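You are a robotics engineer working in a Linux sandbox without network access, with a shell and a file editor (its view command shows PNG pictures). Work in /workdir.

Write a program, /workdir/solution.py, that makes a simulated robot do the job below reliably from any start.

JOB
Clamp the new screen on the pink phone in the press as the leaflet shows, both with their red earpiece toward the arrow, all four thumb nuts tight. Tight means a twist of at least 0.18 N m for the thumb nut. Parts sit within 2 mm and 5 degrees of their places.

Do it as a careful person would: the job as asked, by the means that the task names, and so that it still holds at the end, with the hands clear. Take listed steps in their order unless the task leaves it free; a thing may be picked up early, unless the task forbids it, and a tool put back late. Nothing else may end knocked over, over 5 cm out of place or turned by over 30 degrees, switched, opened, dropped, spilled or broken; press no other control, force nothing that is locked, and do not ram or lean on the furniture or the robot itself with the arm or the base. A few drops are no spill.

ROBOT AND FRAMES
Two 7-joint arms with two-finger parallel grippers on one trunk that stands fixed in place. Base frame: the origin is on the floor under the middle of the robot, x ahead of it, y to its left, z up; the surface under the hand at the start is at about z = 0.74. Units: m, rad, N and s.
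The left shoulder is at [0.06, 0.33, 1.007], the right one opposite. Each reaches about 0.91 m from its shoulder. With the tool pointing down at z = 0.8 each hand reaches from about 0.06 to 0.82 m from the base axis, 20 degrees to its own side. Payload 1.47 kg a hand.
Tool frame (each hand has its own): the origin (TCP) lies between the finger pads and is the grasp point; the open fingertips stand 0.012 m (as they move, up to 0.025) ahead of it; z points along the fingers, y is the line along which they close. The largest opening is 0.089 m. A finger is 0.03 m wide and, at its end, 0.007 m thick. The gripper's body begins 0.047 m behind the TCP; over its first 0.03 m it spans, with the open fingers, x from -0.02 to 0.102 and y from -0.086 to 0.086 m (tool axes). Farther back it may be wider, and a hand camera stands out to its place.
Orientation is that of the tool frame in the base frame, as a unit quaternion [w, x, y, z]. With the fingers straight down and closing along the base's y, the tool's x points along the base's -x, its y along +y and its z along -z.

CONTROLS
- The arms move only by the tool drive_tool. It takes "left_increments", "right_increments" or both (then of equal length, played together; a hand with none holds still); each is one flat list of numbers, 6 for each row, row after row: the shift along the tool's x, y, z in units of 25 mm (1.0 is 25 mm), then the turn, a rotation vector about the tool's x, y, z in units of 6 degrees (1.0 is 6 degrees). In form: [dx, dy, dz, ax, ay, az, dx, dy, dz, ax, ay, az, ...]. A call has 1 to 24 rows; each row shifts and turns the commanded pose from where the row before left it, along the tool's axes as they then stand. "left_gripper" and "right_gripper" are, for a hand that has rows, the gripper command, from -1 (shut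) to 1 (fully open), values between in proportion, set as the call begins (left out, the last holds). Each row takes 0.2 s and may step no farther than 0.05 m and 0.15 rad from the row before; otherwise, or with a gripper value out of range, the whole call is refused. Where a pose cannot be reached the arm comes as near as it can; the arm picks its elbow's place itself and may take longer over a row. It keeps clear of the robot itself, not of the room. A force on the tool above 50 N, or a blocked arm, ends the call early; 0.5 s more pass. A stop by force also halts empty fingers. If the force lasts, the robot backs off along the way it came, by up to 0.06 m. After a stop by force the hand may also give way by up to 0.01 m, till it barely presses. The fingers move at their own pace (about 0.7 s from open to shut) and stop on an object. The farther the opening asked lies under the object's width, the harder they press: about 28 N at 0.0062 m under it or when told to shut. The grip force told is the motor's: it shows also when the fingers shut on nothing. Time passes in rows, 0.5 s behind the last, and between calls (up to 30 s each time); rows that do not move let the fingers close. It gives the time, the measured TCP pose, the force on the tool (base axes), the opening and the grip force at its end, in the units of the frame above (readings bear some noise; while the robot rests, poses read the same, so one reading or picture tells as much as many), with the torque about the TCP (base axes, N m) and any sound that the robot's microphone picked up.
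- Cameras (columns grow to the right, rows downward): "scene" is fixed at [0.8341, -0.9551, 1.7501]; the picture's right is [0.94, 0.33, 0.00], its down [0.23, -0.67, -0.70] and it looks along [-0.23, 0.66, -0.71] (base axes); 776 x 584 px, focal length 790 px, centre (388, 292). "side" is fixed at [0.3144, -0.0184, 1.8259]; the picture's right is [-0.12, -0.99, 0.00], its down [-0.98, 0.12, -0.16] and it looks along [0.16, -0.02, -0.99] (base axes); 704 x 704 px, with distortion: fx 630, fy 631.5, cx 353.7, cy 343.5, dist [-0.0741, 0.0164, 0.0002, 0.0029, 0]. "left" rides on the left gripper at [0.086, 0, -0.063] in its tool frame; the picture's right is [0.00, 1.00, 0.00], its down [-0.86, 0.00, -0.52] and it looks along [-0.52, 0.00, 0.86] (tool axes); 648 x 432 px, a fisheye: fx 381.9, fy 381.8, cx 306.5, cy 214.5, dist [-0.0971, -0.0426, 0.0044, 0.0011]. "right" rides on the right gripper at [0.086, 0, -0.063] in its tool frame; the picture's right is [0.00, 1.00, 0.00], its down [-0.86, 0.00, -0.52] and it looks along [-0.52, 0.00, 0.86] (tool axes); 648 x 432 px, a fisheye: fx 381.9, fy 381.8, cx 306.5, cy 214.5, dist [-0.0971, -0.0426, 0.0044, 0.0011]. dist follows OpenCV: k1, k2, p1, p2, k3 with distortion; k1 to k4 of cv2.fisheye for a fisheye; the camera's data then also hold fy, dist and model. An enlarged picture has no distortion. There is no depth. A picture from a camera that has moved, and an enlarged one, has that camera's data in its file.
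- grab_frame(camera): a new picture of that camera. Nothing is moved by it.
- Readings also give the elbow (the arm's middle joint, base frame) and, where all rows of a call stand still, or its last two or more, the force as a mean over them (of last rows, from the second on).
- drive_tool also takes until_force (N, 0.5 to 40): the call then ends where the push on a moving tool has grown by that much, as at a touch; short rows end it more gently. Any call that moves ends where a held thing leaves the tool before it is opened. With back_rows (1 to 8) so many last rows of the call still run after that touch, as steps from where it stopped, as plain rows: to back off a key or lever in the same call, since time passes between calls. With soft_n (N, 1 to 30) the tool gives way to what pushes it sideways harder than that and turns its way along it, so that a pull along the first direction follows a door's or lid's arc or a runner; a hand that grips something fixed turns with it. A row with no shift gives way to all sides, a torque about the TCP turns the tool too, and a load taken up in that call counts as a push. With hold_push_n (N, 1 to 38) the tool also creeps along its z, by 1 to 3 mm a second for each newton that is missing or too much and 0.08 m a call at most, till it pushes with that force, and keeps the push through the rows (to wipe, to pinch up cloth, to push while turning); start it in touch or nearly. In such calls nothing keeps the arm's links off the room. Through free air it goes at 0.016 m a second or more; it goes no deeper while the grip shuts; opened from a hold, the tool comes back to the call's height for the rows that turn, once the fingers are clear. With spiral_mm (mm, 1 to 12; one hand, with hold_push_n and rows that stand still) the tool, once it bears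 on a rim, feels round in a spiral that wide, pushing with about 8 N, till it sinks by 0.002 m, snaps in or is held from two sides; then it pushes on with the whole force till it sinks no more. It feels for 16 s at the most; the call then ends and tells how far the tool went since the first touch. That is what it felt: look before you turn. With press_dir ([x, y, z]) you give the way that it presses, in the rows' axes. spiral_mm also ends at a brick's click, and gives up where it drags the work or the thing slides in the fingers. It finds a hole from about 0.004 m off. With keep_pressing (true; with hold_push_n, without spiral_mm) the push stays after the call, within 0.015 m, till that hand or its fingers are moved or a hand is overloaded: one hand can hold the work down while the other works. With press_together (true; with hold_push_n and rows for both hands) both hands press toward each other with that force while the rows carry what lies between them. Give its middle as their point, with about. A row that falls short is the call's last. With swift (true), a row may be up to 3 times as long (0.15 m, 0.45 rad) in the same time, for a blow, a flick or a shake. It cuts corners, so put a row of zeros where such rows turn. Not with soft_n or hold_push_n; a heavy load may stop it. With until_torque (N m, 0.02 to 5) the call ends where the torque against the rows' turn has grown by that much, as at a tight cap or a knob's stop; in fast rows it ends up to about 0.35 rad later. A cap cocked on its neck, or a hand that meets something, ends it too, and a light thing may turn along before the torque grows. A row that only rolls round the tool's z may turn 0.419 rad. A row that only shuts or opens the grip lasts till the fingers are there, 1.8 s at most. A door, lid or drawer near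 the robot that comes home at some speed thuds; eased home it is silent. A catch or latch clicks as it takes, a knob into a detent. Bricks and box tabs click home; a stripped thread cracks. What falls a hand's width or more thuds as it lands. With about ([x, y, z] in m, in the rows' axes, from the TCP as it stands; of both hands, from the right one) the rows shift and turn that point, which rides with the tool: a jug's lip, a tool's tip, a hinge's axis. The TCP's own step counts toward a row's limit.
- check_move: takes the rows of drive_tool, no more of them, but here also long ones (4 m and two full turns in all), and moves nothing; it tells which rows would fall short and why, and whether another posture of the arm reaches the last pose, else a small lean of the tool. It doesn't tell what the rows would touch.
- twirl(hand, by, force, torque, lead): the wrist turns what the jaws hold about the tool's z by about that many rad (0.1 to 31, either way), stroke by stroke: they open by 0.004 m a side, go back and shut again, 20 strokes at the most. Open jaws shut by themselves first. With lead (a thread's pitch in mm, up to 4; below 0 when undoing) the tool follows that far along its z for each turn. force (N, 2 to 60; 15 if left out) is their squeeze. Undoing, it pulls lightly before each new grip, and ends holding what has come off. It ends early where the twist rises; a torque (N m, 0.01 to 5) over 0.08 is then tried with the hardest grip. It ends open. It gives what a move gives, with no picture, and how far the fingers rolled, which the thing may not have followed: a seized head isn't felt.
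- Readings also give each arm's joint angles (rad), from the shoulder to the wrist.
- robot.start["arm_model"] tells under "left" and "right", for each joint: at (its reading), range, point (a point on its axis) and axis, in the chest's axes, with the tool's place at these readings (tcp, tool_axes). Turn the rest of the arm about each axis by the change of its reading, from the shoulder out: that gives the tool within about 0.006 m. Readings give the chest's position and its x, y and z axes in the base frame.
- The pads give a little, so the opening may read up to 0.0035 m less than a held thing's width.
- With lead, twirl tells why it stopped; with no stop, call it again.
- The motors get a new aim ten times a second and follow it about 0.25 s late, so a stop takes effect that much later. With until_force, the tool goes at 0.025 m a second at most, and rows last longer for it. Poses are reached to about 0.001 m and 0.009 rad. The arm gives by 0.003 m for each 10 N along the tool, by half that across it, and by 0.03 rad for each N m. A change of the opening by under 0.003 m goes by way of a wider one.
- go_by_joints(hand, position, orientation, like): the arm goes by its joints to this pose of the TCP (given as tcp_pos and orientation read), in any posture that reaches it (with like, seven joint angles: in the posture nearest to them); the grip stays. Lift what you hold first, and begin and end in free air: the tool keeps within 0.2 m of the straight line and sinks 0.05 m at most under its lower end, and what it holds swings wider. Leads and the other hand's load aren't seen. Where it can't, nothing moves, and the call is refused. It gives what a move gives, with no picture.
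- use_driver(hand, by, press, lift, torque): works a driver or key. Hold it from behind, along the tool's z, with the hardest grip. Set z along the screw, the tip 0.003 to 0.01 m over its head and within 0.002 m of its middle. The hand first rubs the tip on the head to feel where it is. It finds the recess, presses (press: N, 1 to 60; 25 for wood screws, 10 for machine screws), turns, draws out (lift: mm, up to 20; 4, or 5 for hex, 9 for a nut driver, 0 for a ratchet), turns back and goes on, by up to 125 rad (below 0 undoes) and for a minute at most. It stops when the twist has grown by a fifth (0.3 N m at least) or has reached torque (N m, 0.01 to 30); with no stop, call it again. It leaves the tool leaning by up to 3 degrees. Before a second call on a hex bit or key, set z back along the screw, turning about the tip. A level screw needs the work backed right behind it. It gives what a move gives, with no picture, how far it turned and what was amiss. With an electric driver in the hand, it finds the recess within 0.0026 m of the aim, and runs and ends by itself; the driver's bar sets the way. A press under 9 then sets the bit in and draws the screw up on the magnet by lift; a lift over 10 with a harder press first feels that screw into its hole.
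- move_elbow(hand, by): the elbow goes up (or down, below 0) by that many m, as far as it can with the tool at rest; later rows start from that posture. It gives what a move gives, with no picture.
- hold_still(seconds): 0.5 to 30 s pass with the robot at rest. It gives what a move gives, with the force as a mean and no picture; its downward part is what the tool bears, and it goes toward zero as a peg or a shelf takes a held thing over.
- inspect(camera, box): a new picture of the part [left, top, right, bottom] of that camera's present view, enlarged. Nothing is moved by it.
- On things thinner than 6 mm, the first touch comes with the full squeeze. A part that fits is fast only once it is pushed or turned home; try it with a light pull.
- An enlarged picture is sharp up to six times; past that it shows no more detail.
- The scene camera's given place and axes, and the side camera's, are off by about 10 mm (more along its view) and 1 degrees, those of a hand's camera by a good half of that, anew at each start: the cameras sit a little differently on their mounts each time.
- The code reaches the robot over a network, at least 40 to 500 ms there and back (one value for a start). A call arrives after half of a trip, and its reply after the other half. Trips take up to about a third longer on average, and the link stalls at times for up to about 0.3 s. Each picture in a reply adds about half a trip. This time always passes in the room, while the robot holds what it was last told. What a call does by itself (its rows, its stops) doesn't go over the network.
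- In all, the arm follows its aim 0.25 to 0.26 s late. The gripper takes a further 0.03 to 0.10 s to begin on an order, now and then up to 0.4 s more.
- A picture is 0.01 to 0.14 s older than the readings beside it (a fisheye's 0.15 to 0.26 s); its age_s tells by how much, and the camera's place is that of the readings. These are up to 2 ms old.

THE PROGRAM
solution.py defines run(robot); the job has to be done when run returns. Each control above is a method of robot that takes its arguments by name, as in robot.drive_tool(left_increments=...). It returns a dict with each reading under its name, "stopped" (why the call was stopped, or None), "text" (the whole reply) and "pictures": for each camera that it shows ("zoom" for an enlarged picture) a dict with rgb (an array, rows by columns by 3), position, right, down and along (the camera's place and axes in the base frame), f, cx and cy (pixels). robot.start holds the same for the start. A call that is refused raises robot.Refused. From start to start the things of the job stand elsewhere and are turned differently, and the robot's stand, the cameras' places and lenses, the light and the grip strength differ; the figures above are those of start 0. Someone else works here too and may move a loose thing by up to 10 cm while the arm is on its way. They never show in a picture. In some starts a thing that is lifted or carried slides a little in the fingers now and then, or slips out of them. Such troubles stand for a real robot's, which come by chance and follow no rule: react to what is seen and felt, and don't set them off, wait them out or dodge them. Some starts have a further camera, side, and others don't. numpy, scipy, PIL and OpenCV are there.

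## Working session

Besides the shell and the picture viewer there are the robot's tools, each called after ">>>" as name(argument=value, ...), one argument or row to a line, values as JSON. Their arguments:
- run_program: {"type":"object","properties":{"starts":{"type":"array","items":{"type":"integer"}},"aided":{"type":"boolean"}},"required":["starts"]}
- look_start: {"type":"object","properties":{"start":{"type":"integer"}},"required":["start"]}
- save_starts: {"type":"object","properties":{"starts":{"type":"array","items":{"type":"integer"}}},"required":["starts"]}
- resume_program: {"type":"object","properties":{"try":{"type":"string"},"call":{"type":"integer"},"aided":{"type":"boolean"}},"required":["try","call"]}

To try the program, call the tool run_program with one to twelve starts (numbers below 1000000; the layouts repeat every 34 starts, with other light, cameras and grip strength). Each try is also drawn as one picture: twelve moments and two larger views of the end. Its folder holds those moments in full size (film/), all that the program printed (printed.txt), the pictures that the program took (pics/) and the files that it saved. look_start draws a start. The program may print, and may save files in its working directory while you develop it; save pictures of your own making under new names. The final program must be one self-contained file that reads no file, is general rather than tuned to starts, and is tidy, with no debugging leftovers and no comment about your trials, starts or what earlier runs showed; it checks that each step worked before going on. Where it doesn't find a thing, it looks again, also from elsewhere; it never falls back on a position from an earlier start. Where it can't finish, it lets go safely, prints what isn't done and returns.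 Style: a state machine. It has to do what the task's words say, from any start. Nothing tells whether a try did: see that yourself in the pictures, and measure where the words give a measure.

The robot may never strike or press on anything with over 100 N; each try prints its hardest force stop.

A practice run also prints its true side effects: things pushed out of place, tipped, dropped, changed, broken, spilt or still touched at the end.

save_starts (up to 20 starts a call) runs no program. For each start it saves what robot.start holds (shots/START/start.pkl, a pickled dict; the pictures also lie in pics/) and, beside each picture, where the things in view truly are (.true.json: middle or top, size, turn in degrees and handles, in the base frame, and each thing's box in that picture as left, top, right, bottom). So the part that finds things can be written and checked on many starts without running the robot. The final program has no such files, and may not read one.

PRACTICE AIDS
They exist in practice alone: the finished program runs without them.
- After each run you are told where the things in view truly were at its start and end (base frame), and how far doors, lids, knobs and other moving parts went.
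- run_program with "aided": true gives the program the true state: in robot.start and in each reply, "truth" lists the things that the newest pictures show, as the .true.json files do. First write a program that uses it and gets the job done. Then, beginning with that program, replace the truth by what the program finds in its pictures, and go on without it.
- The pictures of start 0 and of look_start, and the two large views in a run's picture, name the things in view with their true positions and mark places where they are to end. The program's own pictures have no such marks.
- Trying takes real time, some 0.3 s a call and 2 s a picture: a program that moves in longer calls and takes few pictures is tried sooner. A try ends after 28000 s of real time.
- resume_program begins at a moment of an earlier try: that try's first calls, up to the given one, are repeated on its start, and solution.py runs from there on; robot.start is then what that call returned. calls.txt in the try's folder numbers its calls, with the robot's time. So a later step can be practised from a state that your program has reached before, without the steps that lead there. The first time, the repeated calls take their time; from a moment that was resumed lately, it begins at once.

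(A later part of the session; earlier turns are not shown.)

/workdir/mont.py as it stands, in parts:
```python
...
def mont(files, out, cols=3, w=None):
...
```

```bash
cd /workdir && cat dev/ba.py && cat solution.py && cat mont.py showlog.py lay.py
```

```text
from geo import *
import sys,copy
from scipy.optimize import least_squares
L=pickle.load(open('../runs/004_start0/log.pkl','rb'))
kind=sys.argv[1]; src=sys.argv[2]
Z=[list(r['pictures'].values())[0] for t,r in L if t==kind][:12]
M=[r for t,r in L if t=='move'][:12]
cams=[Cam(z) for z in Z]
NOM=np.array([0.0862,0,-0.0632])
a=0.5175; RN=np.array([[0,1,0],[-0.8557,0,-a],[-a,0,0.8557]]).T
def tool(i):
    R=cams[i].R@RN.T
    if src=='cam': return cams[i].p-R@NOM,R
    return np.array(M[i]['left_tcp_pos']),R
TP=[tool(i) for i in range(12)]
def model(g):
    P,N=rrect(g[0],g[1],g[2]); 
    tri=np.array([[g[3],-g[5],0],[g[4],0,0],[g[3],g[5],0]])
    PP=[P];NN=[N]
    for k in range(3):
        A,B=tri[k],tri[(k+1)%3]; t=np.linspace(.15,.85,8)[:,None]; d=(B-A)/np.linalg.norm(B-A)
        PP.append(A+t*(B-A)); NN.append(np.tile([d[1],-d[0],0],(8,1)))
    return np.vstack(PP),np.vstack(NN)
def view(i,x):
    c=copy.copy(cams[i]); p,R=TP[i]
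    c.p=p+R@(NOM+x[0:3]); c.R=R@rv(x[3:6])@RN
    return c
def world(x):
    R=rv([x[10],x[11],0])@rz(x[9]); P,N=model(x[12:]); return P@R.T+x[6:9],N@R.T
x=np.r_[0,0,0,0,0,0, 0.579,0.047,0.752,np.pi/2,0,0, 0.106,0.066,0.006,0.082,0.1,0.0125]
for rad in (14,10,6,4,2.5,2,2):
    P,N=world(x); obs=[]
    for i in range(12):
        c=view(i,x); T=np.cross([0,0,1],N)
        q,n,ok=edges(c,P,T,N,rad)
        vis=((c.p-P)*N).sum(1)<0; vis[-24:]=True
        obs.append((q,n,ok&vis))
    def res(x,split=False):
        P,N=world(x)
        r=[((view(i,x).project(P)-q)*n).sum(1)[ok] for i,(q,n,ok) in enumerate(obs)]
        return r if split else np.concatenate(r)
    x=least_squares(res,x,loss='cauchy',f_scale=max(0.3,rad/8),x_scale=1e-3).x
    print(rad,np.round(np.median(np.abs(res(x))),3))
np.set_printoptions(suppress=True,precision=2,linewidth=200)
print('mount',x[:6]*1000,'press',x[6:12]*1000,'geom',x[12:]*1000)
print([round(float(np.median(np.abs(r))),2) for r in res(x,True)])
pickle.dump((x,[view(i,x) for i in range(12)]),open(f'ba_{kind}.pkl','wb'))
# extra freedom
def view2(i,x,e):
    c=view(i,x); k=c.f[0]/381.9
    c.f=c.f*(1+e[0]); c.c=c.c+np.array(e[1:3])*1000*k
    return c
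def res2(y,split=False):
    x=y[:18];P,N=world(x)
    r=[((view2(i,x,y[18:]).project(P)-q)*n).sum(1)[ok] for i,(q,n,ok) in enumerate(obs)]
    return r if split else np.concatenate(r)
y=least_squares(res2,np.r_[x,0,0,0],loss='cauchy',f_scale=0.3,x_scale=1e-3).x
print('free intr: mount',y[:6]*1000,'press',y[6:12]*1000,'geom',y[12:18]*1000,'f,c',y[18:]*1000)
print([round(float(np.median(np.abs(r))),2) for r in res2(y,True)])
P,N=world(x)
for i,(q,n,ok) in enumerate(obs):
    c=view(i,x)
    s=least_squares(lambda d:((c.project(P+d)-q)*n).sum(1)[ok],np.zeros(3),loss='cauchy',f_scale=0.3,x_scale=1e-3)
    print(i,s.x*1000,np.median(np.abs(s.fun)).round(2),ok.sum())
import numpy as np, pickle, time
from scipy.spatial.transform import Rotation as Rot
np.set_printoptions(suppress=True,precision=2,linewidth=200)
NOM=np.array([0.0862,0,-0.0632]); RN=np.array([[0,1,0],[-0.8557,0,-.5175],[-.5175,0,0.8557]]).T
def down(yaw,tilt=0,roll=0):
    return Rot.from_euler('z',yaw,degrees=True).as_matrix()@np.diag([-1.,1,-1])@Rot.from_euler('yx',[tilt,roll],degrees=True).as_matrix()
def tip(w): return 0.055*np.cos(np.arcsin((w/2-0.0089)/0.055))-0.0298
LOG=[]
class A:
    def __init__(s,robot,h):
        s.robot=robot; s.h=h; s.r=robot.hold_still(seconds=0.5); s.bias=0
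        pic=robot.grab_frame(camera=h)['pictures'][h]; p,R=s.pose(); s.bias=p-(pic['position']-R@NOM)
    def pose(s):
        q=s.r[s.h+'_orientation']; return np.array(s.r[s.h+'_tcp_pos'])-s.bias, Rot.from_quat([q[1],q[2],q[3],q[0]]).as_matrix()
    def rel(s,d,rv=np.zeros(3),step=0.03,**kw):
        p0,R0=s.pose()
        n=int(min(24,max(1,np.ceil(np.linalg.norm(d)/step),np.ceil(np.linalg.norm(rv)/0.14))))
        rows=[]
        for i in range(n):
            Ri=R0@Rot.from_rotvec(rv*i/n).as_matrix()
            rows+=list(Ri.T@np.array(d)/n/0.025)+list(rv/n/np.radians(6))
        s.r=s.robot.drive_tool(**{s.h+'_increments':[float(x) for x in rows]},**kw)
    def go(s,p,R=None,tol=None,**kw):
        p=np.array(p,float)
        for k in range(10):
            p0,R0=s.pose(); R=R0 if R is None else R; rv=Rot.from_matrix(R0.T@R).as_rotvec()
            if k and np.linalg.norm((p-p0)*[1,1,.5])<tol and np.linalg.norm(rv)<0.007: break
            g=1 if k==0 else 0.8
            s.rel((p-p0)*g,rv*g,**kw)
            if s.r['stopped']: print('STOP',s.r['stopped'])
            if tol is None: return
        print('  settled',k,(s.pose()[0]-p)*1000,rv*1000)
    def grip(s,w):
        s.r=s.robot.drive_tool(**{s.h+'_increments':[0.]*6,s.h+'_gripper':float(np.clip(2*w/0.0889-1,-1,1))}); s.say('grip')
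    def say(s,t):
        r=s.r;h=s.h; print(t,s.pose()[0]*1000,'F',r[h+'_wrist_force'],'T',r[h+'_ft_torque'],'w',r[h+'_opening'],r[h+'_grip_force'],r['stopped'],[l for l in r['text'].split('\n') if not l.startswith(('left_','right_','chest','clock','left joints','right joints'))])
    def shot(s,tag,box=None):
        s.r=s.robot.hold_still(seconds=0.5)
        g=s.robot.inspect(camera=s.h,box=box) if box else s.robot.grab_frame(camera=s.h)
        LOG.append((tag,s.h,s.r,g)); pickle.dump(LOG,open('log.pkl','wb'))
        return g
C=np.array([0.5790,0.0452,0.7522]); YAW=89.96
def stud(i,j): return C+Rot.from_euler('z',YAW,degrees=True).apply([0.052*i,0.044*j,0.038])
def truth(g,*names):
    for t in g.get('truth',[]):
        if any(n in t['name'] for n in names): print('   truth',t)
C=np.array([0.5805,0.0446,0.7522])
def tn(a,tag):
    g=a.shot(tag,[200,180,420,400])
    for t in g['truth']:
        if ('nut' in t['name'] and t['centre'][2]>0.77) or 'plate' in t['name']: print('     ',t['name'],t['centre'],t['yaw'],t['tilt'],t['foot_top_z'])
def run(robot):
    a=A(robot,'right')
    a.rel([0,0,0],hold_push_n=5); a.say('push'); tn(a,'push')
    for by,tq in ((3,0.05),(12,0.05),(31,0.25),(31,0.25),(3,0.25)):
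        t=time.time()
        a.r=robot.twirl(hand='right',by=by,lead=1.0,torque=tq,force=15); print('real',time.time()-t); a.say('twirl'); print([ (k,v) for k,v in a.r.items() if not k.startswith(('left_','right_','chest','text'))], a.r['right_joint angles'])
        tn(a,'twirl')
import sys, cv2, numpy as np
def mont(files, out, cols=3, w=None):
    ims=[cv2.imread(f) if isinstance(f,str) else f for f in files]
    if w: ims=[cv2.resize(i,(w,int(i.shape[0]*w/i.shape[1])),interpolation=cv2.INTER_AREA) for i in ims]
    H=max(i.shape[0] for i in ims); W=max(i.shape[1] for i in ims)
    rows=(len(ims)+cols-1)//cols
    M=np.zeros((rows*H,cols*W,3),np.uint8)
    for k,i in enumerate(ims):
        M[k//cols*H:k//cols*H+i.shape[0],k%cols*W:k%cols*W+i.shape[1]]=i
    cv2.imwrite(out,M)
if __name__=='__main__':
    mont(sys.argv[4:],sys.argv[1],int(sys.argv[2]),int(sys.argv[3]) or None)
import pickle, mont, sys
L=pickle.load(open(sys.argv[1]+'/log.pkl','rb'))
ims=[list(g['pictures'].values())[0]['rgb'][...,::-1] for tag,h,r,g in L]
print([t[0] for t in L])
if len(sys.argv)>4: ims=[ims[int(i)] for i in sys.argv[4:]]
mont.mont(ims,'v/a.png',int(sys.argv[2]),int(sys.argv[3]))
import json,glob,pickle,numpy as np,sys
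for s in map(int,sys.argv[1:]):
    th={}
    for f in glob.glob(f'shots/{s}/pics/*.true.json'):
        for t in json.load(open(f))['things']:
            th[(t['name'],tuple(t['centre']))]=t
    st=pickle.load(open(f'shots/{s}/start.pkl','rb'))
    print(s, 'L',st['left_tcp_pos'],'R',st['right_tcp_pos'], 'cam',st['pictures']['scene']['position'], st['pictures']['scene']['f'], 'side' in st['pictures'])
    print('   ', '; '.join(f"{k[0].split()[-2][:3]+k[0].split()[-1][:3]} {t['centre'][0]:.2f},{t['centre'][1]:.2f},{t['centre'][2]:.3f} {t['yaw']:.0f}"+(f" t{t['tilt']}" if t['tilt'] else '') for k,t in sorted(th.items()) if k[0] not in('headphone jack','earpiece','fingerprint reader','selfie camera') and len(k[0].split())>1))
```

```bash
cd /workdir && python3 lay.py $(seq 0 16) && python3 - <<'E'
import pickle,cv2,mont
ims=[pickle.load(open(f'shots/{s}/start.pkl','rb'))['pictures']['side']['rgb'][...,::-1][20:500,60:660] for s in range(0,12)]
mont.mont(ims,'v/a.png',4,480)
E
```

```text
0 L [0.5276, 0.3583, 1.0027] R [0.4384, -0.1489, 1.0225] cam [ 0.8341 -0.9551  1.7501] 790.5 True
    silpad 0.55,0.29,0.755 -82; parboa 0.55,0.29,0.746 -80; newscr 0.46,0.28,0.754 -82; pinpho 0.64,0.31,0.757 -76; prepla 0.64,-0.38,0.761 -162 t3; parboa 0.60,-0.23,0.746 -90; thunut 0.37,-0.24,0.747 63; thunut 0.42,0.09,0.747 87; thunut 0.44,0.04,0.747 -156; thunut 0.85,-0.22,0.747 -32; foapad 0.52,-0.18,0.757 -88
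1 L [0.4254, 0.1824, 1.0403] R [0.3679, -0.1336, 1.1007] cam [ 0.198  -0.7692  1.3573] 680.1 True
    silpad 0.53,0.27,0.755 -91; parboa 0.53,0.27,0.746 -89; newscr 0.44,0.27,0.754 -91; pinpho 0.62,0.27,0.757 -85; prepla 0.77,-0.26,0.761 21 t3; parboa 0.60,-0.23,0.746 -90; thunut 0.40,-0.05,0.747 -86; thunut 0.50,0.08,0.747 136; thunut 0.55,-0.39,0.747 164; thunut 0.72,-0.09,0.750 61 t33; foapad 0.52,-0.18,0.757 -88
2 L [0.4301, 0.1708, 1.0513] R [0.4102, -0.2145, 1.0799] cam [ 0.7183 -0.6947  1.5478] 569.4 True
    silpad 0.57,0.32,0.755 -62; parboa 0.57,0.32,0.746 -60; newscr 0.49,0.28,0.754 -62; pinpho 0.65,0.37,0.757 -56; prepla 0.80,-0.20,0.764 -172 t5; parboa 0.65,-0.17,0.746 -90; thunut 0.44,-0.12,0.747 72; thunut 0.45,-0.28,0.747 36; thunut 0.56,-0.24,0.753 -173; thunut 0.81,-0.37,0.747 -144; foapad 0.56,-0.14,0.757 -88
3 L [0.4243, 0.1852, 1.0642] R [0.4237, -0.186, 1.0171] cam [ 0.018  -0.874   2.3302] 802.3 True
    silpad 0.56,0.26,0.755 -120; parboa 0.56,0.26,0.746 -118; newscr 0.47,0.30,0.754 -120; pinpho 0.64,0.21,0.757 -114; prepla 0.77,-0.36,0.763 -95; parboa 0.66,-0.26,0.746 -89; thunut 0.42,-0.33,0.747 -35; thunut 0.47,-0.15,0.747 -23; thunut 0.48,-0.22,0.747 166; thunut 0.59,-0.13,0.748 32 t7; foapad 0.58,-0.23,0.757 -87
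4 L [0.48, 0.2349, 0.9998] R [0.4251, -0.1829, 1.071] cam [ 0.2047 -0.4777  1.6682] 620.9 True
    silpad 0.60,0.35,0.755 -74; parboa 0.60,0.35,0.746 -72; newscr 0.51,0.33,0.754 -74; pinpho 0.69,0.38,0.757 -68; prepla 0.67,-0.13,0.770 -87; parboa 0.62,-0.17,0.746 -90; thunut 0.47,-0.37,0.747 153; thunut 0.73,-0.25,0.753 170; thunut 0.76,-0.34,0.747 156; thunut 0.88,-0.15,0.747 89; foapad 0.54,-0.13,0.757 -88
5 L [0.4189, 0.2876, 1.0395] R [0.3789, -0.0994, 1.0979] cam [ 0.1399 -0.6517  1.3853] 760.9 True
    silpad 0.48,0.39,0.755 -105; parboa 0.48,0.39,0.746 -104; newscr 0.39,0.41,0.754 -105; pinpho 0.57,0.37,0.757 -100; prepla 0.66,-0.02,0.770 -102 t1; parboa 0.60,-0.11,0.746 -89; thunut 0.36,0.04,0.747 -155; thunut 0.55,-0.29,0.747 67; thunut 0.62,-0.30,0.747 -69; thunut 0.78,-0.11,0.747 -167; foapad 0.52,-0.07,0.757 -87
6 L [0.3901, 0.312, 1.0766] R [0.4558, -0.0802, 1.0498] cam [0.4804 0.6112 1.5431] 737.5 True
    silpad 0.64,0.33,0.755 -88; parboa 0.64,0.33,0.746 -87; newscr 0.55,0.32,0.754 -88; pinpho 0.73,0.33,0.757 -83; prepla 0.52,0.12,0.757 -104; parboa 0.71,-0.11,0.746 -92; thunut 0.48,-0.09,0.747 -126; thunut 0.63,-0.24,0.751 -155 t44; thunut 0.70,-0.07,0.753 -178; thunut 0.77,0.02,0.751 -140 t37; foapad 0.63,-0.07,0.757 -90
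7 L [0.4044, 0.2253, 1.0282] R [0.3574, -0.1603, 1.0963] cam [ 0.3223 -0.519   1.5812] 711.0 True
    silpad 0.64,0.37,0.755 -82; parboa 0.64,0.37,0.746 -81; newscr 0.55,0.36,0.754 -82; pinpho 0.73,0.39,0.757 -77; prepla 0.62,-0.22,0.763 -170; thunut 0.56,0.12,0.747 26; thunut 0.70,-0.35,0.747 -178; thunut 0.74,-0.15,0.753 -53; thunut 0.78,-0.26,0.747 7; foapad 0.59,-0.07,0.757 -79
8 L [0.3929, 0.2447, 1.1052] R [0.3679, -0.1341, 1.0968] cam [ 0.3678 -0.5734  1.5806] 613.4 True
    silpad 0.61,0.27,0.755 -90; parboa 0.61,0.27,0.746 -89; newscr 0.52,0.27,0.754 -90; pinpho 0.70,0.28,0.757 -85; prepla 0.69,-0.07,0.766 -83 t4; parboa 0.60,-0.23,0.746 -90; thunut 0.53,-0.39,0.747 74; thunut 0.56,-0.07,0.750 -159 t28; thunut 0.79,-0.21,0.747 -106; thunut 0.86,-0.24,0.747 174; foapad 0.52,-0.18,0.757 -88
9 L [0.3999, 0.2328, 1.0769] R [0.4493, -0.1111, 1.0089] cam [ 0.2189 -0.5918  1.9493] 802.3 True
    silpad 0.59,0.37,0.755 -89; parboa 0.59,0.37,0.746 -88; newscr 0.50,0.37,0.754 -89; pinpho 0.68,0.37,0.757 -84; prepla 0.65,-0.30,0.760 10 t3; parboa 0.65,-0.12,0.746 -90; thunut 0.41,-0.24,0.747 143; thunut 0.45,-0.09,0.747 -156; thunut 0.77,0.11,0.747 -173; thunut 0.86,-0.22,0.747 25; foapad 0.56,-0.09,0.757 -88
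10 L [0.4178, 0.3323, 1.0662] R [0.3817, -0.088, 1.058] cam [0.2675 0.7865 1.4014] 684.7 True
    silpad 0.55,0.35,0.755 -93; parboa 0.55,0.35,0.746 -91; newscr 0.46,0.36,0.754 -93; pinpho 0.64,0.35,0.757 -87; prepla 0.62,-0.06,0.766 -5 t8; parboa 0.58,-0.17,0.746 -87; thunut 0.41,0.13,0.747 -106; thunut 0.53,-0.25,0.753 145; thunut 0.69,0.12,0.747 -28; thunut 0.78,-0.10,0.747 82; foapad 0.50,-0.14,0.757 -85
11 L [0.4217, 0.1906, 1.0571] R [0.3759, -0.1099, 1.0667] cam [ 0.3468 -0.4715  1.5863] 668.9 True
    silpad 0.63,0.31,0.755 -92; parboa 0.63,0.31,0.746 -91; newscr 0.54,0.31,0.754 -92; pinpho 0.72,0.31,0.757 -87; prepla 0.73,-0.06,0.769 -119 t6; parboa 0.65,-0.17,0.746 -90; thunut 0.43,-0.13,0.747 -67; thunut 0.58,-0.31,0.751 -60 t41; thunut 0.76,-0.22,0.753 -161; thunut 0.84,-0.21,0.747 -97; foapad 0.56,-0.14,0.757 -88
12 L [0.4111, 0.2128, 1.0951] R [0.4342, -0.1604, 1.0697] cam [0.1926 0.7603 1.3661] 675.8 True
    silpad 0.52,0.35,0.755 -90; parboa 0.52,0.35,0.746 -88; newscr 0.43,0.35,0.754 -90; pinpho 0.61,0.36,0.757 -85; prepla 0.52,-0.37,0.761 5 t3; parboa 0.64,-0.21,0.746 -96; thunut 0.52,-0.00,0.747 81; thunut 0.54,0.08,0.747 -142; thunut 0.65,-0.04,0.747 -86; thunut 0.66,-0.29,0.753 -78; foapad 0.56,-0.17,0.757 -94
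13 L [0.4751, 0.2442, 0.9986] R [0.4218, -0.1904, 1.0387] cam [0.8271 0.5797 1.5804] 682.3 True
    silpad 0.55,0.28,0.755 -68; parboa 0.55,0.28,0.746 -67; newscr 0.47,0.24,0.754 -68; pinpho 0.64,0.32,0.757 -63; prepla 0.72,-0.04,0.769 155 t7; parboa 0.64,-0.16,0.746 -91; thunut 0.56,-0.33,0.747 21; thunut 0.65,-0.34,0.747 172; thunut 0.68,-0.27,0.753 130; thunut 0.84,-0.27,0.747 -140; foapad 0.56,-0.12,0.757 -89
14 L [0.3857, 0.2554, 1.0969] R [0.4777, -0.1318, 1.0575] cam [0.2282 0.9232 1.718 ] 802.3 True
    silpad 0.64,0.38,0.755 -93; newscr 0.55,0.38,0.754 -93; pinpho 0.73,0.38,0.757 -88; prepla 0.72,-0.11,0.770 -93; parboa 0.66,-0.14,0.746 -96; thunut 0.44,-0.04,0.747 -49; thunut 0.49,-0.20,0.747 -24; thunut 0.63,0.02,0.747 121; thunut 0.77,0.06,0.747 175; foapad 0.58,-0.09,0.757 -94
15 L [0.4118, 0.2113, 1.0334] R [0.4383, -0.1481, 1.0281] cam [ 0.8653 -0.5475  1.5076] 571.8 True
    silpad 0.53,0.28,0.755 -87; parboa 0.53,0.28,0.746 -86; newscr 0.44,0.27,0.754 -87; pinpho 0.62,0.28,0.757 -82; prepla 0.67,-0.11,0.770 65; parboa 0.62,-0.19,0.746 -88; thunut 0.45,-0.09,0.747 -171; thunut 0.45,-0.37,0.747 44; thunut 0.64,-0.36,0.747 -115; thunut 0.71,-0.31,0.753 40; foapad 0.54,-0.15,0.757 -86
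16 L [0.414, 0.2066, 1.0488] R [0.4432, -0.1333, 1.0584] cam [0.3881 0.7499 1.4241] 609.3 True
    silpad 0.62,0.35,0.755 -78; parboa 0.62,0.35,0.746 -76; newscr 0.53,0.33,0.754 -78; pinpho 0.71,0.37,0.757 -72; prepla 0.70,-0.09,0.770 100; parboa 0.64,-0.15,0.746 -80; thunut 0.61,-0.16,0.753 12; thunut 0.65,-0.38,0.747 -41; thunut 0.74,-0.36,0.747 -11; thunut 0.81,0.10,0.747 4; foapad 0.54,-0.13,0.757 -77
```

View /workdir/v/a.png

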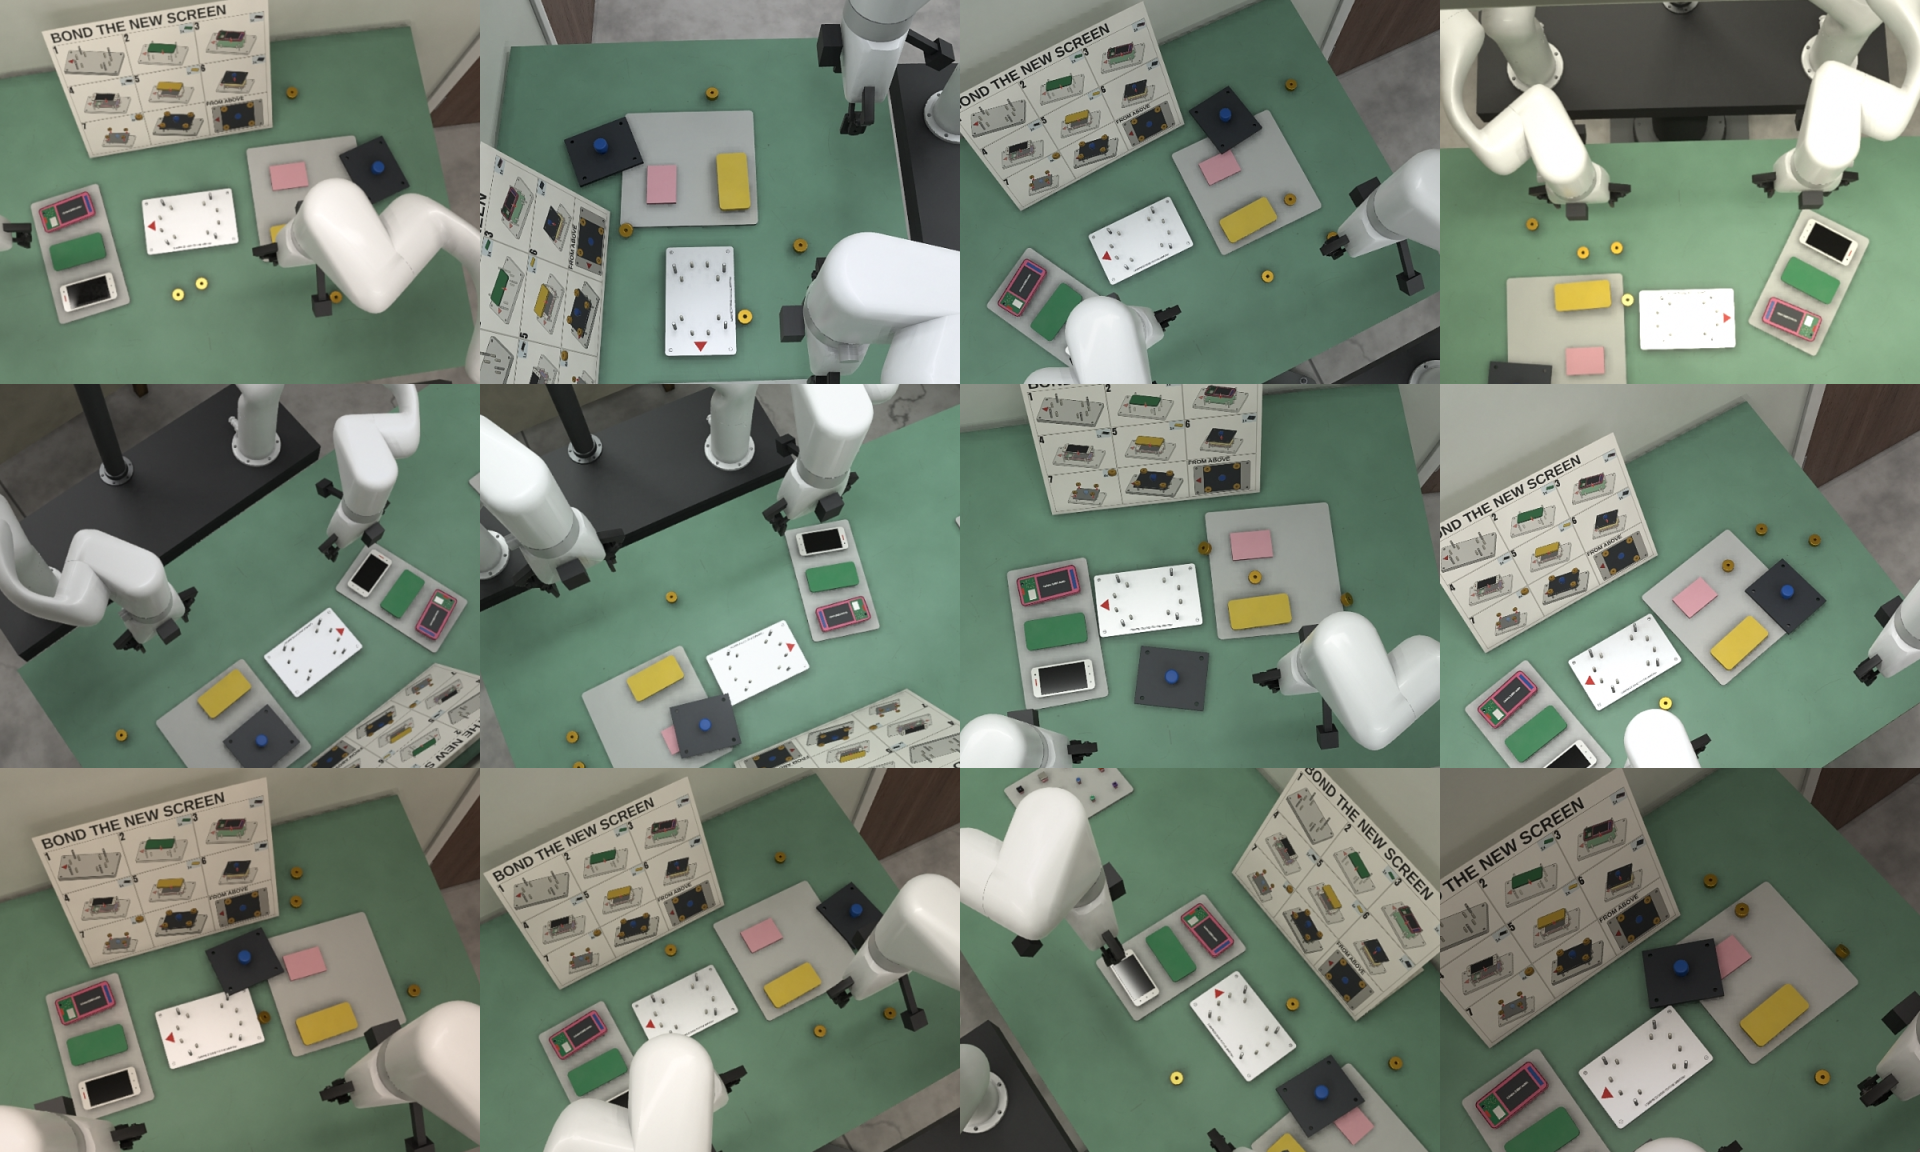

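View /workdir/start0/pics/000_scene.png

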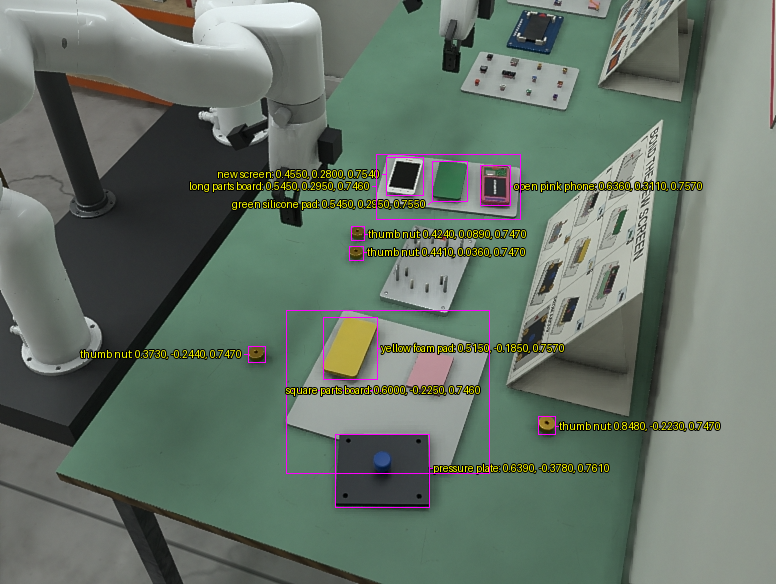

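```bash
cd /workdir && python3 - <<'E'
import pickle,cv2,mont,numpy as np,json
np.set_printoptions(suppress=True,precision=4,linewidth=200)
ims=[]
for s in (0,3,6,9,12,16):
    st=pickle.load(open(f'shots/{s}/start.pkl','rb'))
    ims+=[st['pictures']['left']['rgb'][...,::-1],st['pictures']['right']['rgb'][...,::-1]]
mont.mont(ims,'v/a.png',4,486)
st=pickle.load(open(f'shots/0/start.pkl','rb'))
print([k for k in st])
print(st['arm_model'])
for s in range(17):
    st=pickle.load(open(f'shots/{s}/start.pkl','rb'))
    print(s,st['chest position'],np.array(st['chest axes']).ravel()[:3],st['arm_model']['left']['joints'][0]['point'] if 'joints' in st['arm_model']['left'] else '', st['left_joint angles'],st['right_joint angles'])
E
```

```text
['stopped', 'text', 'clock', 'left_tcp_pos', 'left_orientation', 'left_wrist_force', 'left_ft_torque', 'left_opening', 'left_grip_force', 'left_joint angles', 'left_elbow', 'right_tcp_pos', 'right_orientation', 'right_wrist_force', 'right_ft_torque', 'right_opening', 'right_grip_force', 'right_joint angles', 'right_elbow', 'chest position', 'chest axes', 'pictures', 'arm_model']
{'left': {'at': [-1.5399, 0.54053, 1.73835, 1.93766, -0.54856, 1.34076, -2.77734], 'range': [[-3.05433, 3.05433], [-2.02458, 2.05949], [-3.05433, 3.05433], [-0.05236, 3.15905], [-3.05433, 3.05433], [-1.65806, 3.10669], [-3.05433, 3.05433]], 'point': [[0.06, 0.33, 0.0], [0.06, 0.33, 0.0], [0.0647, 0.4807, 0.2512], [0.1162, 0.4716, 0.2557], [0.4563, 0.3854, 0.2422], [0.4563, 0.3854, 0.2422], [0.5274, 0.3584, 0.1453]], 'axis': [[0.0, 0.0, -1.0], [-0.9995, 0.0308, 0.0], [-0.0159, -0.5144, -0.8574], [0.1927, 0.8399, -0.5074], [-0.9101, 0.3463, 0.2275], [0.3557, 0.9346, 0.0003], [-0.0006, -0.0001, 1.0]], 'slides': [False, False, False, False, False, False, False], 'tcp':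 [0.5275, 0.3584, -0.0045], 'tool_axes': [[-1.0, -0.0006, -0.0006], [-0.0006, 1.0, 0.0001], [0.0006, 0.0001, -1.0]]}, 'right': {'at': [1.47794, -0.34121, -0.90356, 2.0827, -0.27751, 1.28561, -2.45777], 'range': [[-3.05433, 3.05433], [-2.02458, 2.05949], [-3.05433, 3.05433], [-0.05236, 3.15905], [-3.05433, 3.05433], [-1.65806, 3.10669], [-3.05433, 3.05433]], 'point': [[0.06, -0.33, 0.0], [0.06, -0.33, 0.0], [0.0509, -0.4276, 0.2761], [0.0948, -0.4009, 0.287], [0.3793, -0.1966, 0.2623], [0.3793, -0.1966, 0.2623], [0.4383, -0.1486, 0.1653]], 'axis': [[0.0, 0.0, 1.0], [-0.9957, 0.0926, 0.0], [-0.031, -0.3331, 0.9424], [-0.5476, 0.7944, 0.2628], [0.7442, 0.606, -0.281], [-0.6315, 0.7754, -0.0001], [0.0003, 0.0001, -1.0]], 'slides': [False, False, False, False, False, False, False], 'tcp': [0.4383, -0.1486, 0.0155], 'tool_axes': [[-1.0, 0.0003, -0.0003], [0.0003, 1.0, 0.0001], [0.0003, 0.0001, -1.0]]}}
0 [0.0001, 0.0001, 1.0071] [ 1.     -0.0002  0.    ]  [-1.539, 0.541, 1.738, 1.937, -0.548, 1.34, -2.777] [1.478, -0.34, -0.904, 2.082, -0.278, 1.286, -2.457]
1 [0.0001, -0.0, 1.007] [ 1.     -0.0002  0.    ]  [0.684, -0.298, -0.26, 2.124, -0.079, 1.307, -2.688] [1.023, -0.405, -0.354, 2.026, -0.138, 1.499, -2.436]
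2 [0.0001, -0.0, 1.0071] [ 1.     -0.0002  0.    ]  [0.691, -0.269, -0.25, 2.068, -0.068, 1.335, -2.676] [1.374, -0.588, -0.777, 2.066, -0.4, 1.524, -2.433]
3 [-0.0, 0.0, 1.007] [ 1.     -0.0002  0.    ]  [0.677, -0.307, -0.253, 2.065, -0.077, 1.375, -2.691] [1.421, -0.49, -0.869, 2.178, -0.382, 1.314, -2.428]
4 [0.0002, 0.0, 1.0073] [ 1.     -0.0002  0.    ]  [1.597, -0.49, -1.173, 2.087, -0.469, 1.288, -2.532] [1.443, -0.482, -0.836, 2.025, -0.354, 1.461, -2.431]
5 [0.0, 0.0, 1.0071] [ 1.     -0.0002  0.    ]  [0.972, -0.543, -0.675, 2.211, -0.335, 1.381, -2.705] [0.833, -0.288, -0.171, 1.957, -0.049, 1.47, -2.47]
6 [-0.0001, 0.0002, 1.0071] [ 1.     -0.0002  0.    ]  [1.367, -0.922, -0.798, 2.147, -0.614, 1.709, -2.428] [0.471, -0.038, 0.089, 1.847, 0.003, 1.333, -2.581]
7 [0.0002, -0.0, 1.007] [1. 0. 0.]  [0.649, -0.424, -0.297, 2.258, -0.126, 1.293, -2.73] [1.117, -0.517, -0.44, 2.1, -0.213, 1.518, -2.402]
8 [-0.0001, -0.0002, 1.007] [ 1.     -0.0002  0.    ]  [1.049, -0.56, -0.567, 2.061, -0.29, 1.567, -2.587] [1.028, -0.41, -0.36, 2.04, -0.141, 1.489, -2.435]
9 [-0.0, 0.0001, 1.0069] [ 1.     -0.0002  0.    ]  [1.452, -0.726, -0.805, 2.105, -0.501, 1.587, -2.358] [0.524, -0.101, -0.01, 2.032, -0.002, 1.211, -2.628]
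10 [-0.0, 0.0001, 1.0069] [ 1.     -0.0002  0.    ]  [-1.03, -0.625, 0.75, 2.136, 0.412, 1.497, 2.728] [0.799, -0.264, -0.134, 2.051, -0.037, 1.353, -2.464]
11 [-0.0002, 0.0001, 1.0069] [ 1.     -0.0002  0.    ]  [0.675, -0.323, -0.26, 2.098, -0.084, 1.358, -2.697] [0.84, -0.326, -0.194, 2.077, -0.063, 1.384, -2.475]
12 [-0.0, -0.0002, 1.0068] [ 1.     -0.0002  0.    ]  [0.646, -0.377, -0.257, 2.033, -0.094, 1.475, -2.728] [1.489, -0.4, -0.874, 1.979, -0.307, 1.433, -2.442]
13 [-0.0002, 0.0001, 1.0071] [ 1.     -0.0002  0.    ]  [1.557, -0.518, -1.147, 2.11, -0.49, 1.297, -2.531] [1.414, -0.51, -0.843, 2.133, -0.38, 1.381, -2.428]
14 [0.0, 0.0001, 1.0068] [ 1.     -0.0002  0.    ]  [1.452, -0.819, -0.761, 2.086, -0.534, 1.695, -2.339] [0.367, -0.059, 0.073, 1.847, 0.003, 1.353, -2.702]
15 [0.0001, -0.0001, 1.007] [ 1.     -0.0002  0.    ]  [0.661, -0.382, -0.284, 2.211, -0.108, 1.3, -2.716] [1.454, -0.33, -0.881, 2.068, -0.264, 1.299, -2.468]
16 [-0.0, 0.0001, 1.0071] [1. 0. 0.]  [0.663, -0.37, -0.274, 2.159, -0.101, 1.34, -2.712] [0.977, -0.187, -0.457, 1.957, -0.084, 1.354, -2.595]
```

View /workdir/v/a.png

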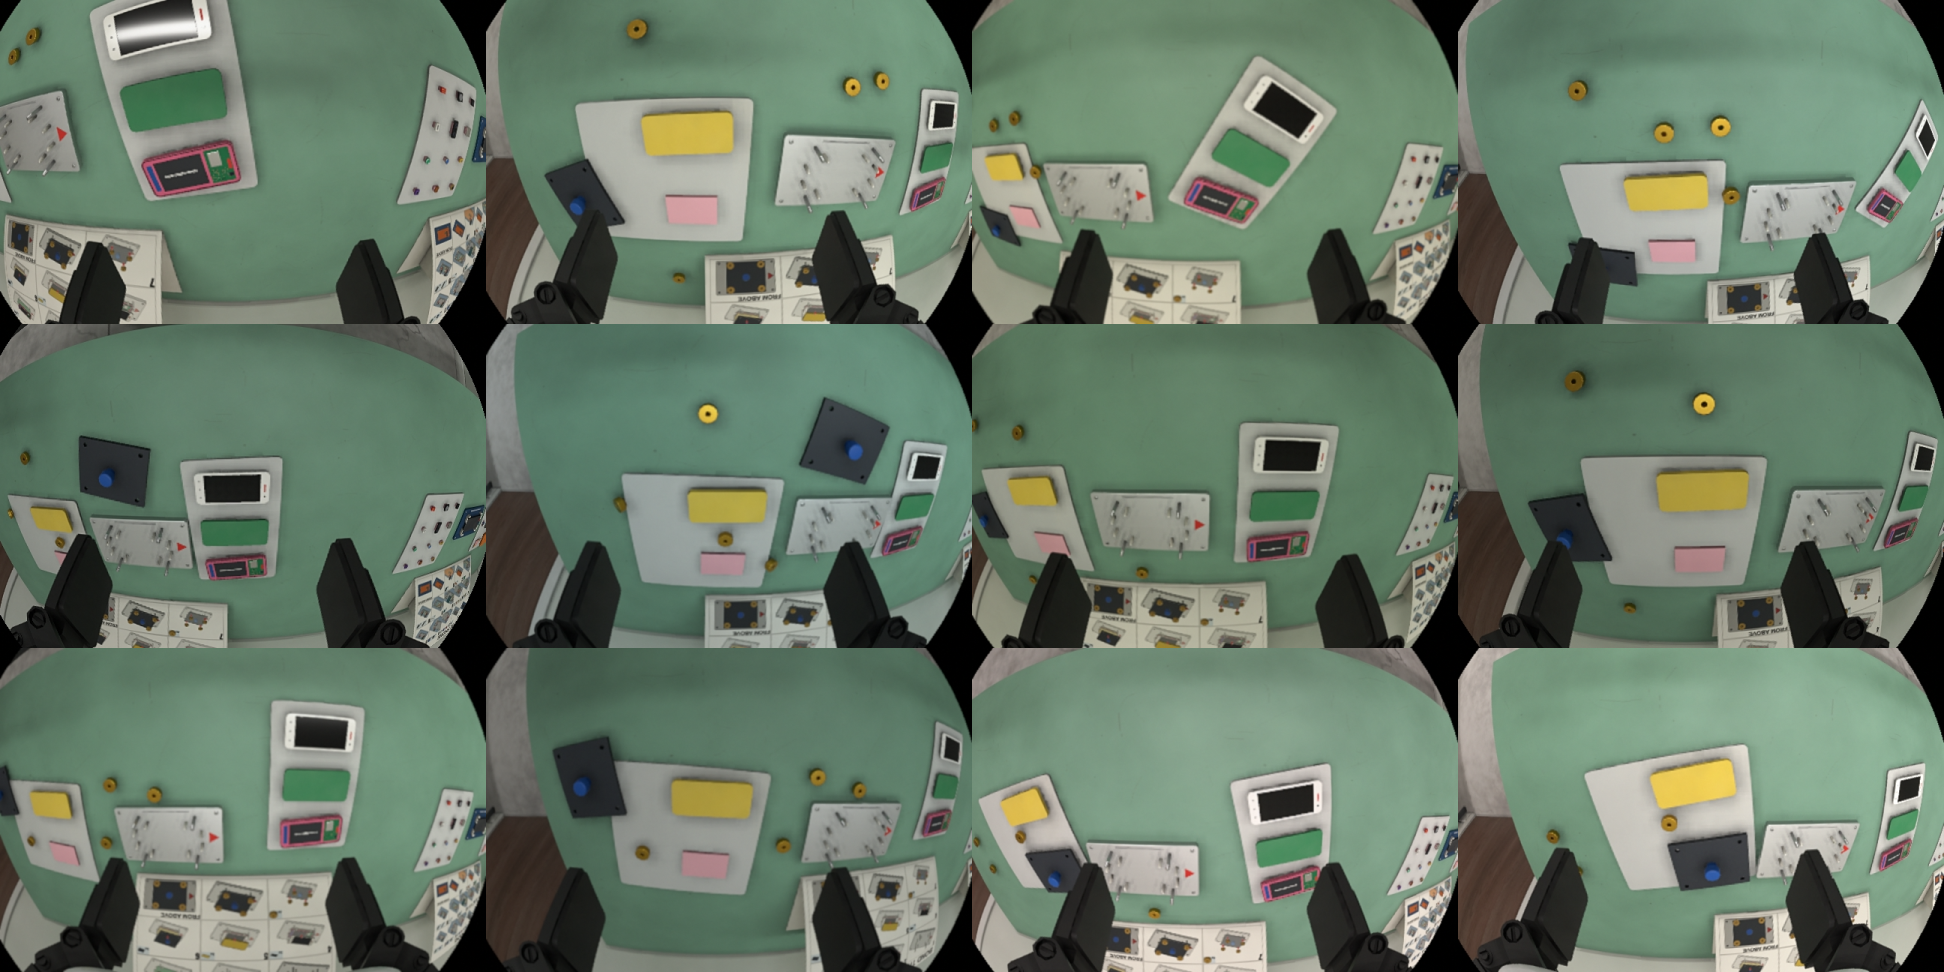

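```bash
cd /workdir && python3 - <<'E'
import pickle,cv2,mont,numpy as np,json
np.set_printoptions(suppress=True,precision=2,linewidth=220)
from collections import defaultdict
D=defaultdict(list)
for s in range(17):
    st=pickle.load(open(f'shots/{s}/start.pkl','rb'))
    for c in ('left','right'):
        im=st['pictures'][c]['rgb'].astype(np.float32)
        px=im[20:330:4,100:520:4].reshape(-1,3)
        m=(px[:,1]>1.1*px[:,0])&(px[:,1]>1.03*px[:,2])
        t=np.median(px[m],0)
        print(s,c,t,np.round(m.mean(),2),end=' | ')
        for th in json.load(open(f'shots/{s}/pics/000_{c}.true.json'))['things']:
            b=th['box']; n=th['name']
            if s==0 and c=='left': print(th)
            l,tp,r,bt=b
            cx,cy=(l+r)/2,(tp+bt)/2
            if not(5<cx<640 and 5<cy<425): continue
            w=max(1,int((r-l)*0.12)); h=max(1,int((bt-tp)*0.12))
            if 'nut' in n: w=max(1,int((r-l)*0.28)); h=max(1,int((bt-tp)*0.28))
            v=np.median(im[max(0,int(cy)-h):int(cy)+h+1,max(0,int(cx)-w):int(cx)+w+1].reshape(-1,3),0)
            D[n].append(v/t)
    print()
for n,v in D.items():
    v=np.array(v); 
    f=np.c_[np.log((v[:,0]+.02)/(v[:,1]+.02)),np.log((v[:,2]+.02)/(v[:,1]+.02)),v[:,1]]
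    print(n,len(v)); print(np.percentile(f,[0,10,50,90,100],axis=0).T)
for s in range(17):
    for c in ('scene','side','left','right'):
        for th in json.load(open(f'shots/{s}/pics/000_{c}.true.json'))['things']:
            if 'leaf' in th['name']: print(s,c,th['centre'],th['size'],th['yaw'])
E
```

```text
0 left [ 99. 130. 107.] 0.73 | {'name': 'green silicone pad', 'centre': [0.545, 0.295, 0.755], 'size': [0.118, 0.058, 0.005], 'yaw': -82.0, 'tilt': 0, 'foot_top_z': [0.753, 0.758], 'box': [156, 91, 303, 178]}
{'name': 'open pink phone', 'centre': [0.636, 0.311, 0.757], 'size': [0.118, 0.058, 0.008], 'yaw': -76.0, 'tilt': 0, 'foot_top_z': [0.753, 0.761], 'box': [189, 187, 322, 265]}
{'name': 'new screen', 'centre': [0.455, 0.28, 0.754], 'size': [0.118, 0.058, 0.003], 'yaw': -82.0, 'tilt': 0, 'foot_top_z': [0.753, 0.756], 'box': [126, -14, 285, 86]}
{'name': 'yellow foam pad', 'centre': [0.515, -0.185, 0.757], 'size': [0.118, 0.058, 0.008], 'yaw': -88.0, 'tilt': 0, 'foot_top_z': [0.753, 0.761], 'box': [-46, 128, -19, 182]}
{'name': 'pressure plate', 'centre': [0.639, -0.378, 0.761], 'size': [0.132, 0.112, 0.034], 'yaw': -162.0, 'tilt': 3, 'foot_top_z': [0.74, 0.783], 'box': [-47, 190, -32, 255]}Traceback (most recent call last):
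  File "<stdin>", line 14, in <module>
KeyError: 'box'
```

```bash
cd /workdir && python3 - <<'E'
import pickle,cv2,mont,numpy as np,json
np.set_printoptions(suppress=True,precision=2,linewidth=220)
from collections import defaultdict
D=defaultdict(list)
for s in range(17):
    st=pickle.load(open(f'shots/{s}/start.pkl','rb'))
    for c in ('left','right'):
        im=st['pictures'][c]['rgb'].astype(np.float32)
        px=im[20:330:4,100:520:4].reshape(-1,3)
        m=(px[:,1]>1.1*px[:,0])&(px[:,1]>1.03*px[:,2])
        t=np.median(px[m],0)
        print(s,c,t,np.round(m.mean(),2),end=' | ')
        for th in json.load(open(f'shots/{s}/pics/000_{c}.true.json'))['things']:
            if 'box' not in th: continue
            b=th['box']; n=th['name']
            l,tp,r,bt=b
            cx,cy=(l+r)/2,(tp+bt)/2
            if not(5<cx<640 and 5<cy<300): continue
            w=max(1,int((r-l)*0.12)); h=max(1,int((bt-tp)*0.12))
            if 'nut' in n: w=max(1,int((r-l)*0.28)); h=max(1,int((bt-tp)*0.28))
            v=np.median(im[max(0,int(cy)-h):int(cy)+h+1,max(0,int(cx)-w):int(cx)+w+1].reshape(-1,3),0)
            D[n].append(v/t)
    print()
for n,v in D.items():
    v=np.array(v); 
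    f=np.c_[np.log((v[:,0]+.02)/(v[:,1]+.02)),np.log((v[:,2]+.02)/(v[:,1]+.02)),v[:,1]]
    print(n,len(v)); print(np.percentile(f,[0,10,50,90,100],axis=0).T)
for s in range(17):
    for c in ('scene','side','left','right'):
        for th in json.load(open(f'shots/{s}/pics/000_{c}.true.json'))['things']:
            if 'leaf' in th['name']: print(s,c,th['centre'],th['size'],th['yaw'])
E
```

```text
0 left [ 99. 130. 107.] 0.73 | 0 right [104. 136. 113.] 0.55 | 
1 left [103. 138. 119.] 0.68 | 1 right [103. 143. 127.] 0.7 | 
2 left [112. 150. 128.] 0.69 | 2 right [ 99. 135. 115.] 0.73 | 
3 left [112. 144. 115.] 0.75 | 3 right [109. 144. 121.] 0.73 | 
4 left [ 99. 127. 105.] 0.63 | 4 right [ 84. 113.  93.] 0.67 | 
5 left [125. 166. 143.] 0.68 | 5 right [109. 140. 117.] 0.67 | 
6 left [ 94. 125. 105.] 0.76 | 6 right [ 91. 128. 109.] 0.68 | 
7 left [126. 153. 127.] 0.81 | 7 right [103. 148. 131.] 0.76 | 
8 left [113. 143. 118.] 0.75 | 8 right [109. 136. 111.] 0.66 | 
9 left [ 93. 124.  98.] 0.73 | 9 right [ 87. 115.  94.] 0.62 | 
10 left [103. 138. 113.] 0.73 | 10 right [108. 146. 127.] 0.65 | 
11 left [130. 167. 144.] 0.74 | 11 right [114. 143. 117.] 0.75 | 
12 left [103. 135. 113.] 0.67 | 12 right [ 85. 114.  96.] 0.61 | 
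13 left [100. 124. 103.] 0.58 | 13 right [ 84. 107.  90.] 0.68 | 
14 left [108. 132. 109.] 0.75 | 14 right [115. 145. 121.] 0.64 | 
15 left [ 96. 130. 110.] 0.69 | 15 right [ 83. 114.  98.] 0.61 | 
16 left [126. 155. 133.] 0.75 | 16 right [130. 165. 139.] 0.63 | 
green silicone pad 33
[[-0.44 -0.43 -0.4  -0.36 -0.34]
 [-0.24 -0.23 -0.22 -0.2  -0.2 ]
 [ 0.85  0.88  0.93  0.99  1.06]]
open pink phone 27
[[0.2  0.22 0.24 0.36 0.53]
 [0.14 0.16 0.18 0.21 0.29]
 [0.34 0.35 0.39 0.47 0.51]]
new screen 34
[[0.19 0.21 0.23 0.26 0.27]
 [0.05 0.06 0.07 0.11 0.17]
 [0.15 0.17 0.21 0.24 1.62]]
thumb nut 79
[[ 0.24  0.42  0.5   0.53  0.54]
 [-1.12 -1.04 -0.93 -0.79 -0.21]
 [ 0.41  0.55  0.67  1.24  1.74]]
long parts board 32
[[-0.36 -0.34 -0.04  0.24  0.26]
 [-0.21 -0.2  -0.13  0.11  0.14]
 [ 0.86  0.9   0.94  1.07  1.28]]
headphone jack 1
[[ 1.17  1.17  1.17  1.17  1.17]
 [-0.19 -0.19 -0.19 -0.19 -0.19]
 [ 0.47  0.47  0.47  0.47  0.47]]
earpiece 1
[[0.29 0.29 0.29 0.29 0.29]
 [0.11 0.11 0.11 0.11 0.11]
 [1.18 1.18 1.18 1.18 1.18]]
fingerprint reader 1
[[-0.39 -0.39 -0.39 -0.39 -0.39]
 [-0.08 -0.08 -0.08 -0.08 -0.08]
 [ 0.96  0.96  0.96  0.96  0.96]]
selfie camera 1
[[0.61 0.61 0.61 0.61 0.61]
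 [0.79 0.79 0.79 0.79 0.79]
 [0.38 0.38 0.38 0.38 0.38]]
yellow foam pad 33
[[ 0.34  0.37  0.39  0.41  0.41]
 [-0.74 -0.73 -0.71 -0.7  -0.68]
 [ 1.18  1.2   1.28  1.34  1.41]]
pressure plate 23
[[0.07 0.11 0.16 0.19 0.22]
 [0.21 0.27 0.29 0.32 0.36]
 [0.28 0.29 0.32 0.34 0.42]]
square parts board 31
[[ 0.23  0.25  0.26  0.28  0.28]
 [-0.07  0.08  0.12  0.13  0.14]
 [ 0.86  1.08  1.24  1.32  1.4 ]]
4 scene [0.869, 0.095, 0.873] [0.42, 0.193, 0.265] -90.0
4 side [0.869, 0.095, 0.873] [0.42, 0.193, 0.265] -90.0
4 left [0.869, 0.095, 0.873] [0.42, 0.193, 0.265] -90.0
4 right [0.869, 0.095, 0.873] [0.42, 0.193, 0.265] -90.0
```

```bash
cd /workdir && python3 showlog.py runs/006_start0 5 390
```

```text
['green high', 'green hover', 'green hover', 'green held', 'green held', 'green over', 'green over', 'green placed', 'phone high', 'phone hover', 'phone hover', 'phone held', 'phone held', 'phone over', 'phone over', 'phone placed', 'screen high', 'screen hover', 'screen hover', 'screen held', 'screen held', 'screen over', 'screen over', 'screen placed', 'yellow high', 'yellow hover', 'yellow hover', 'yellow held', 'yellow held', 'yellow over', 'yellow over', 'yellow placed']
```

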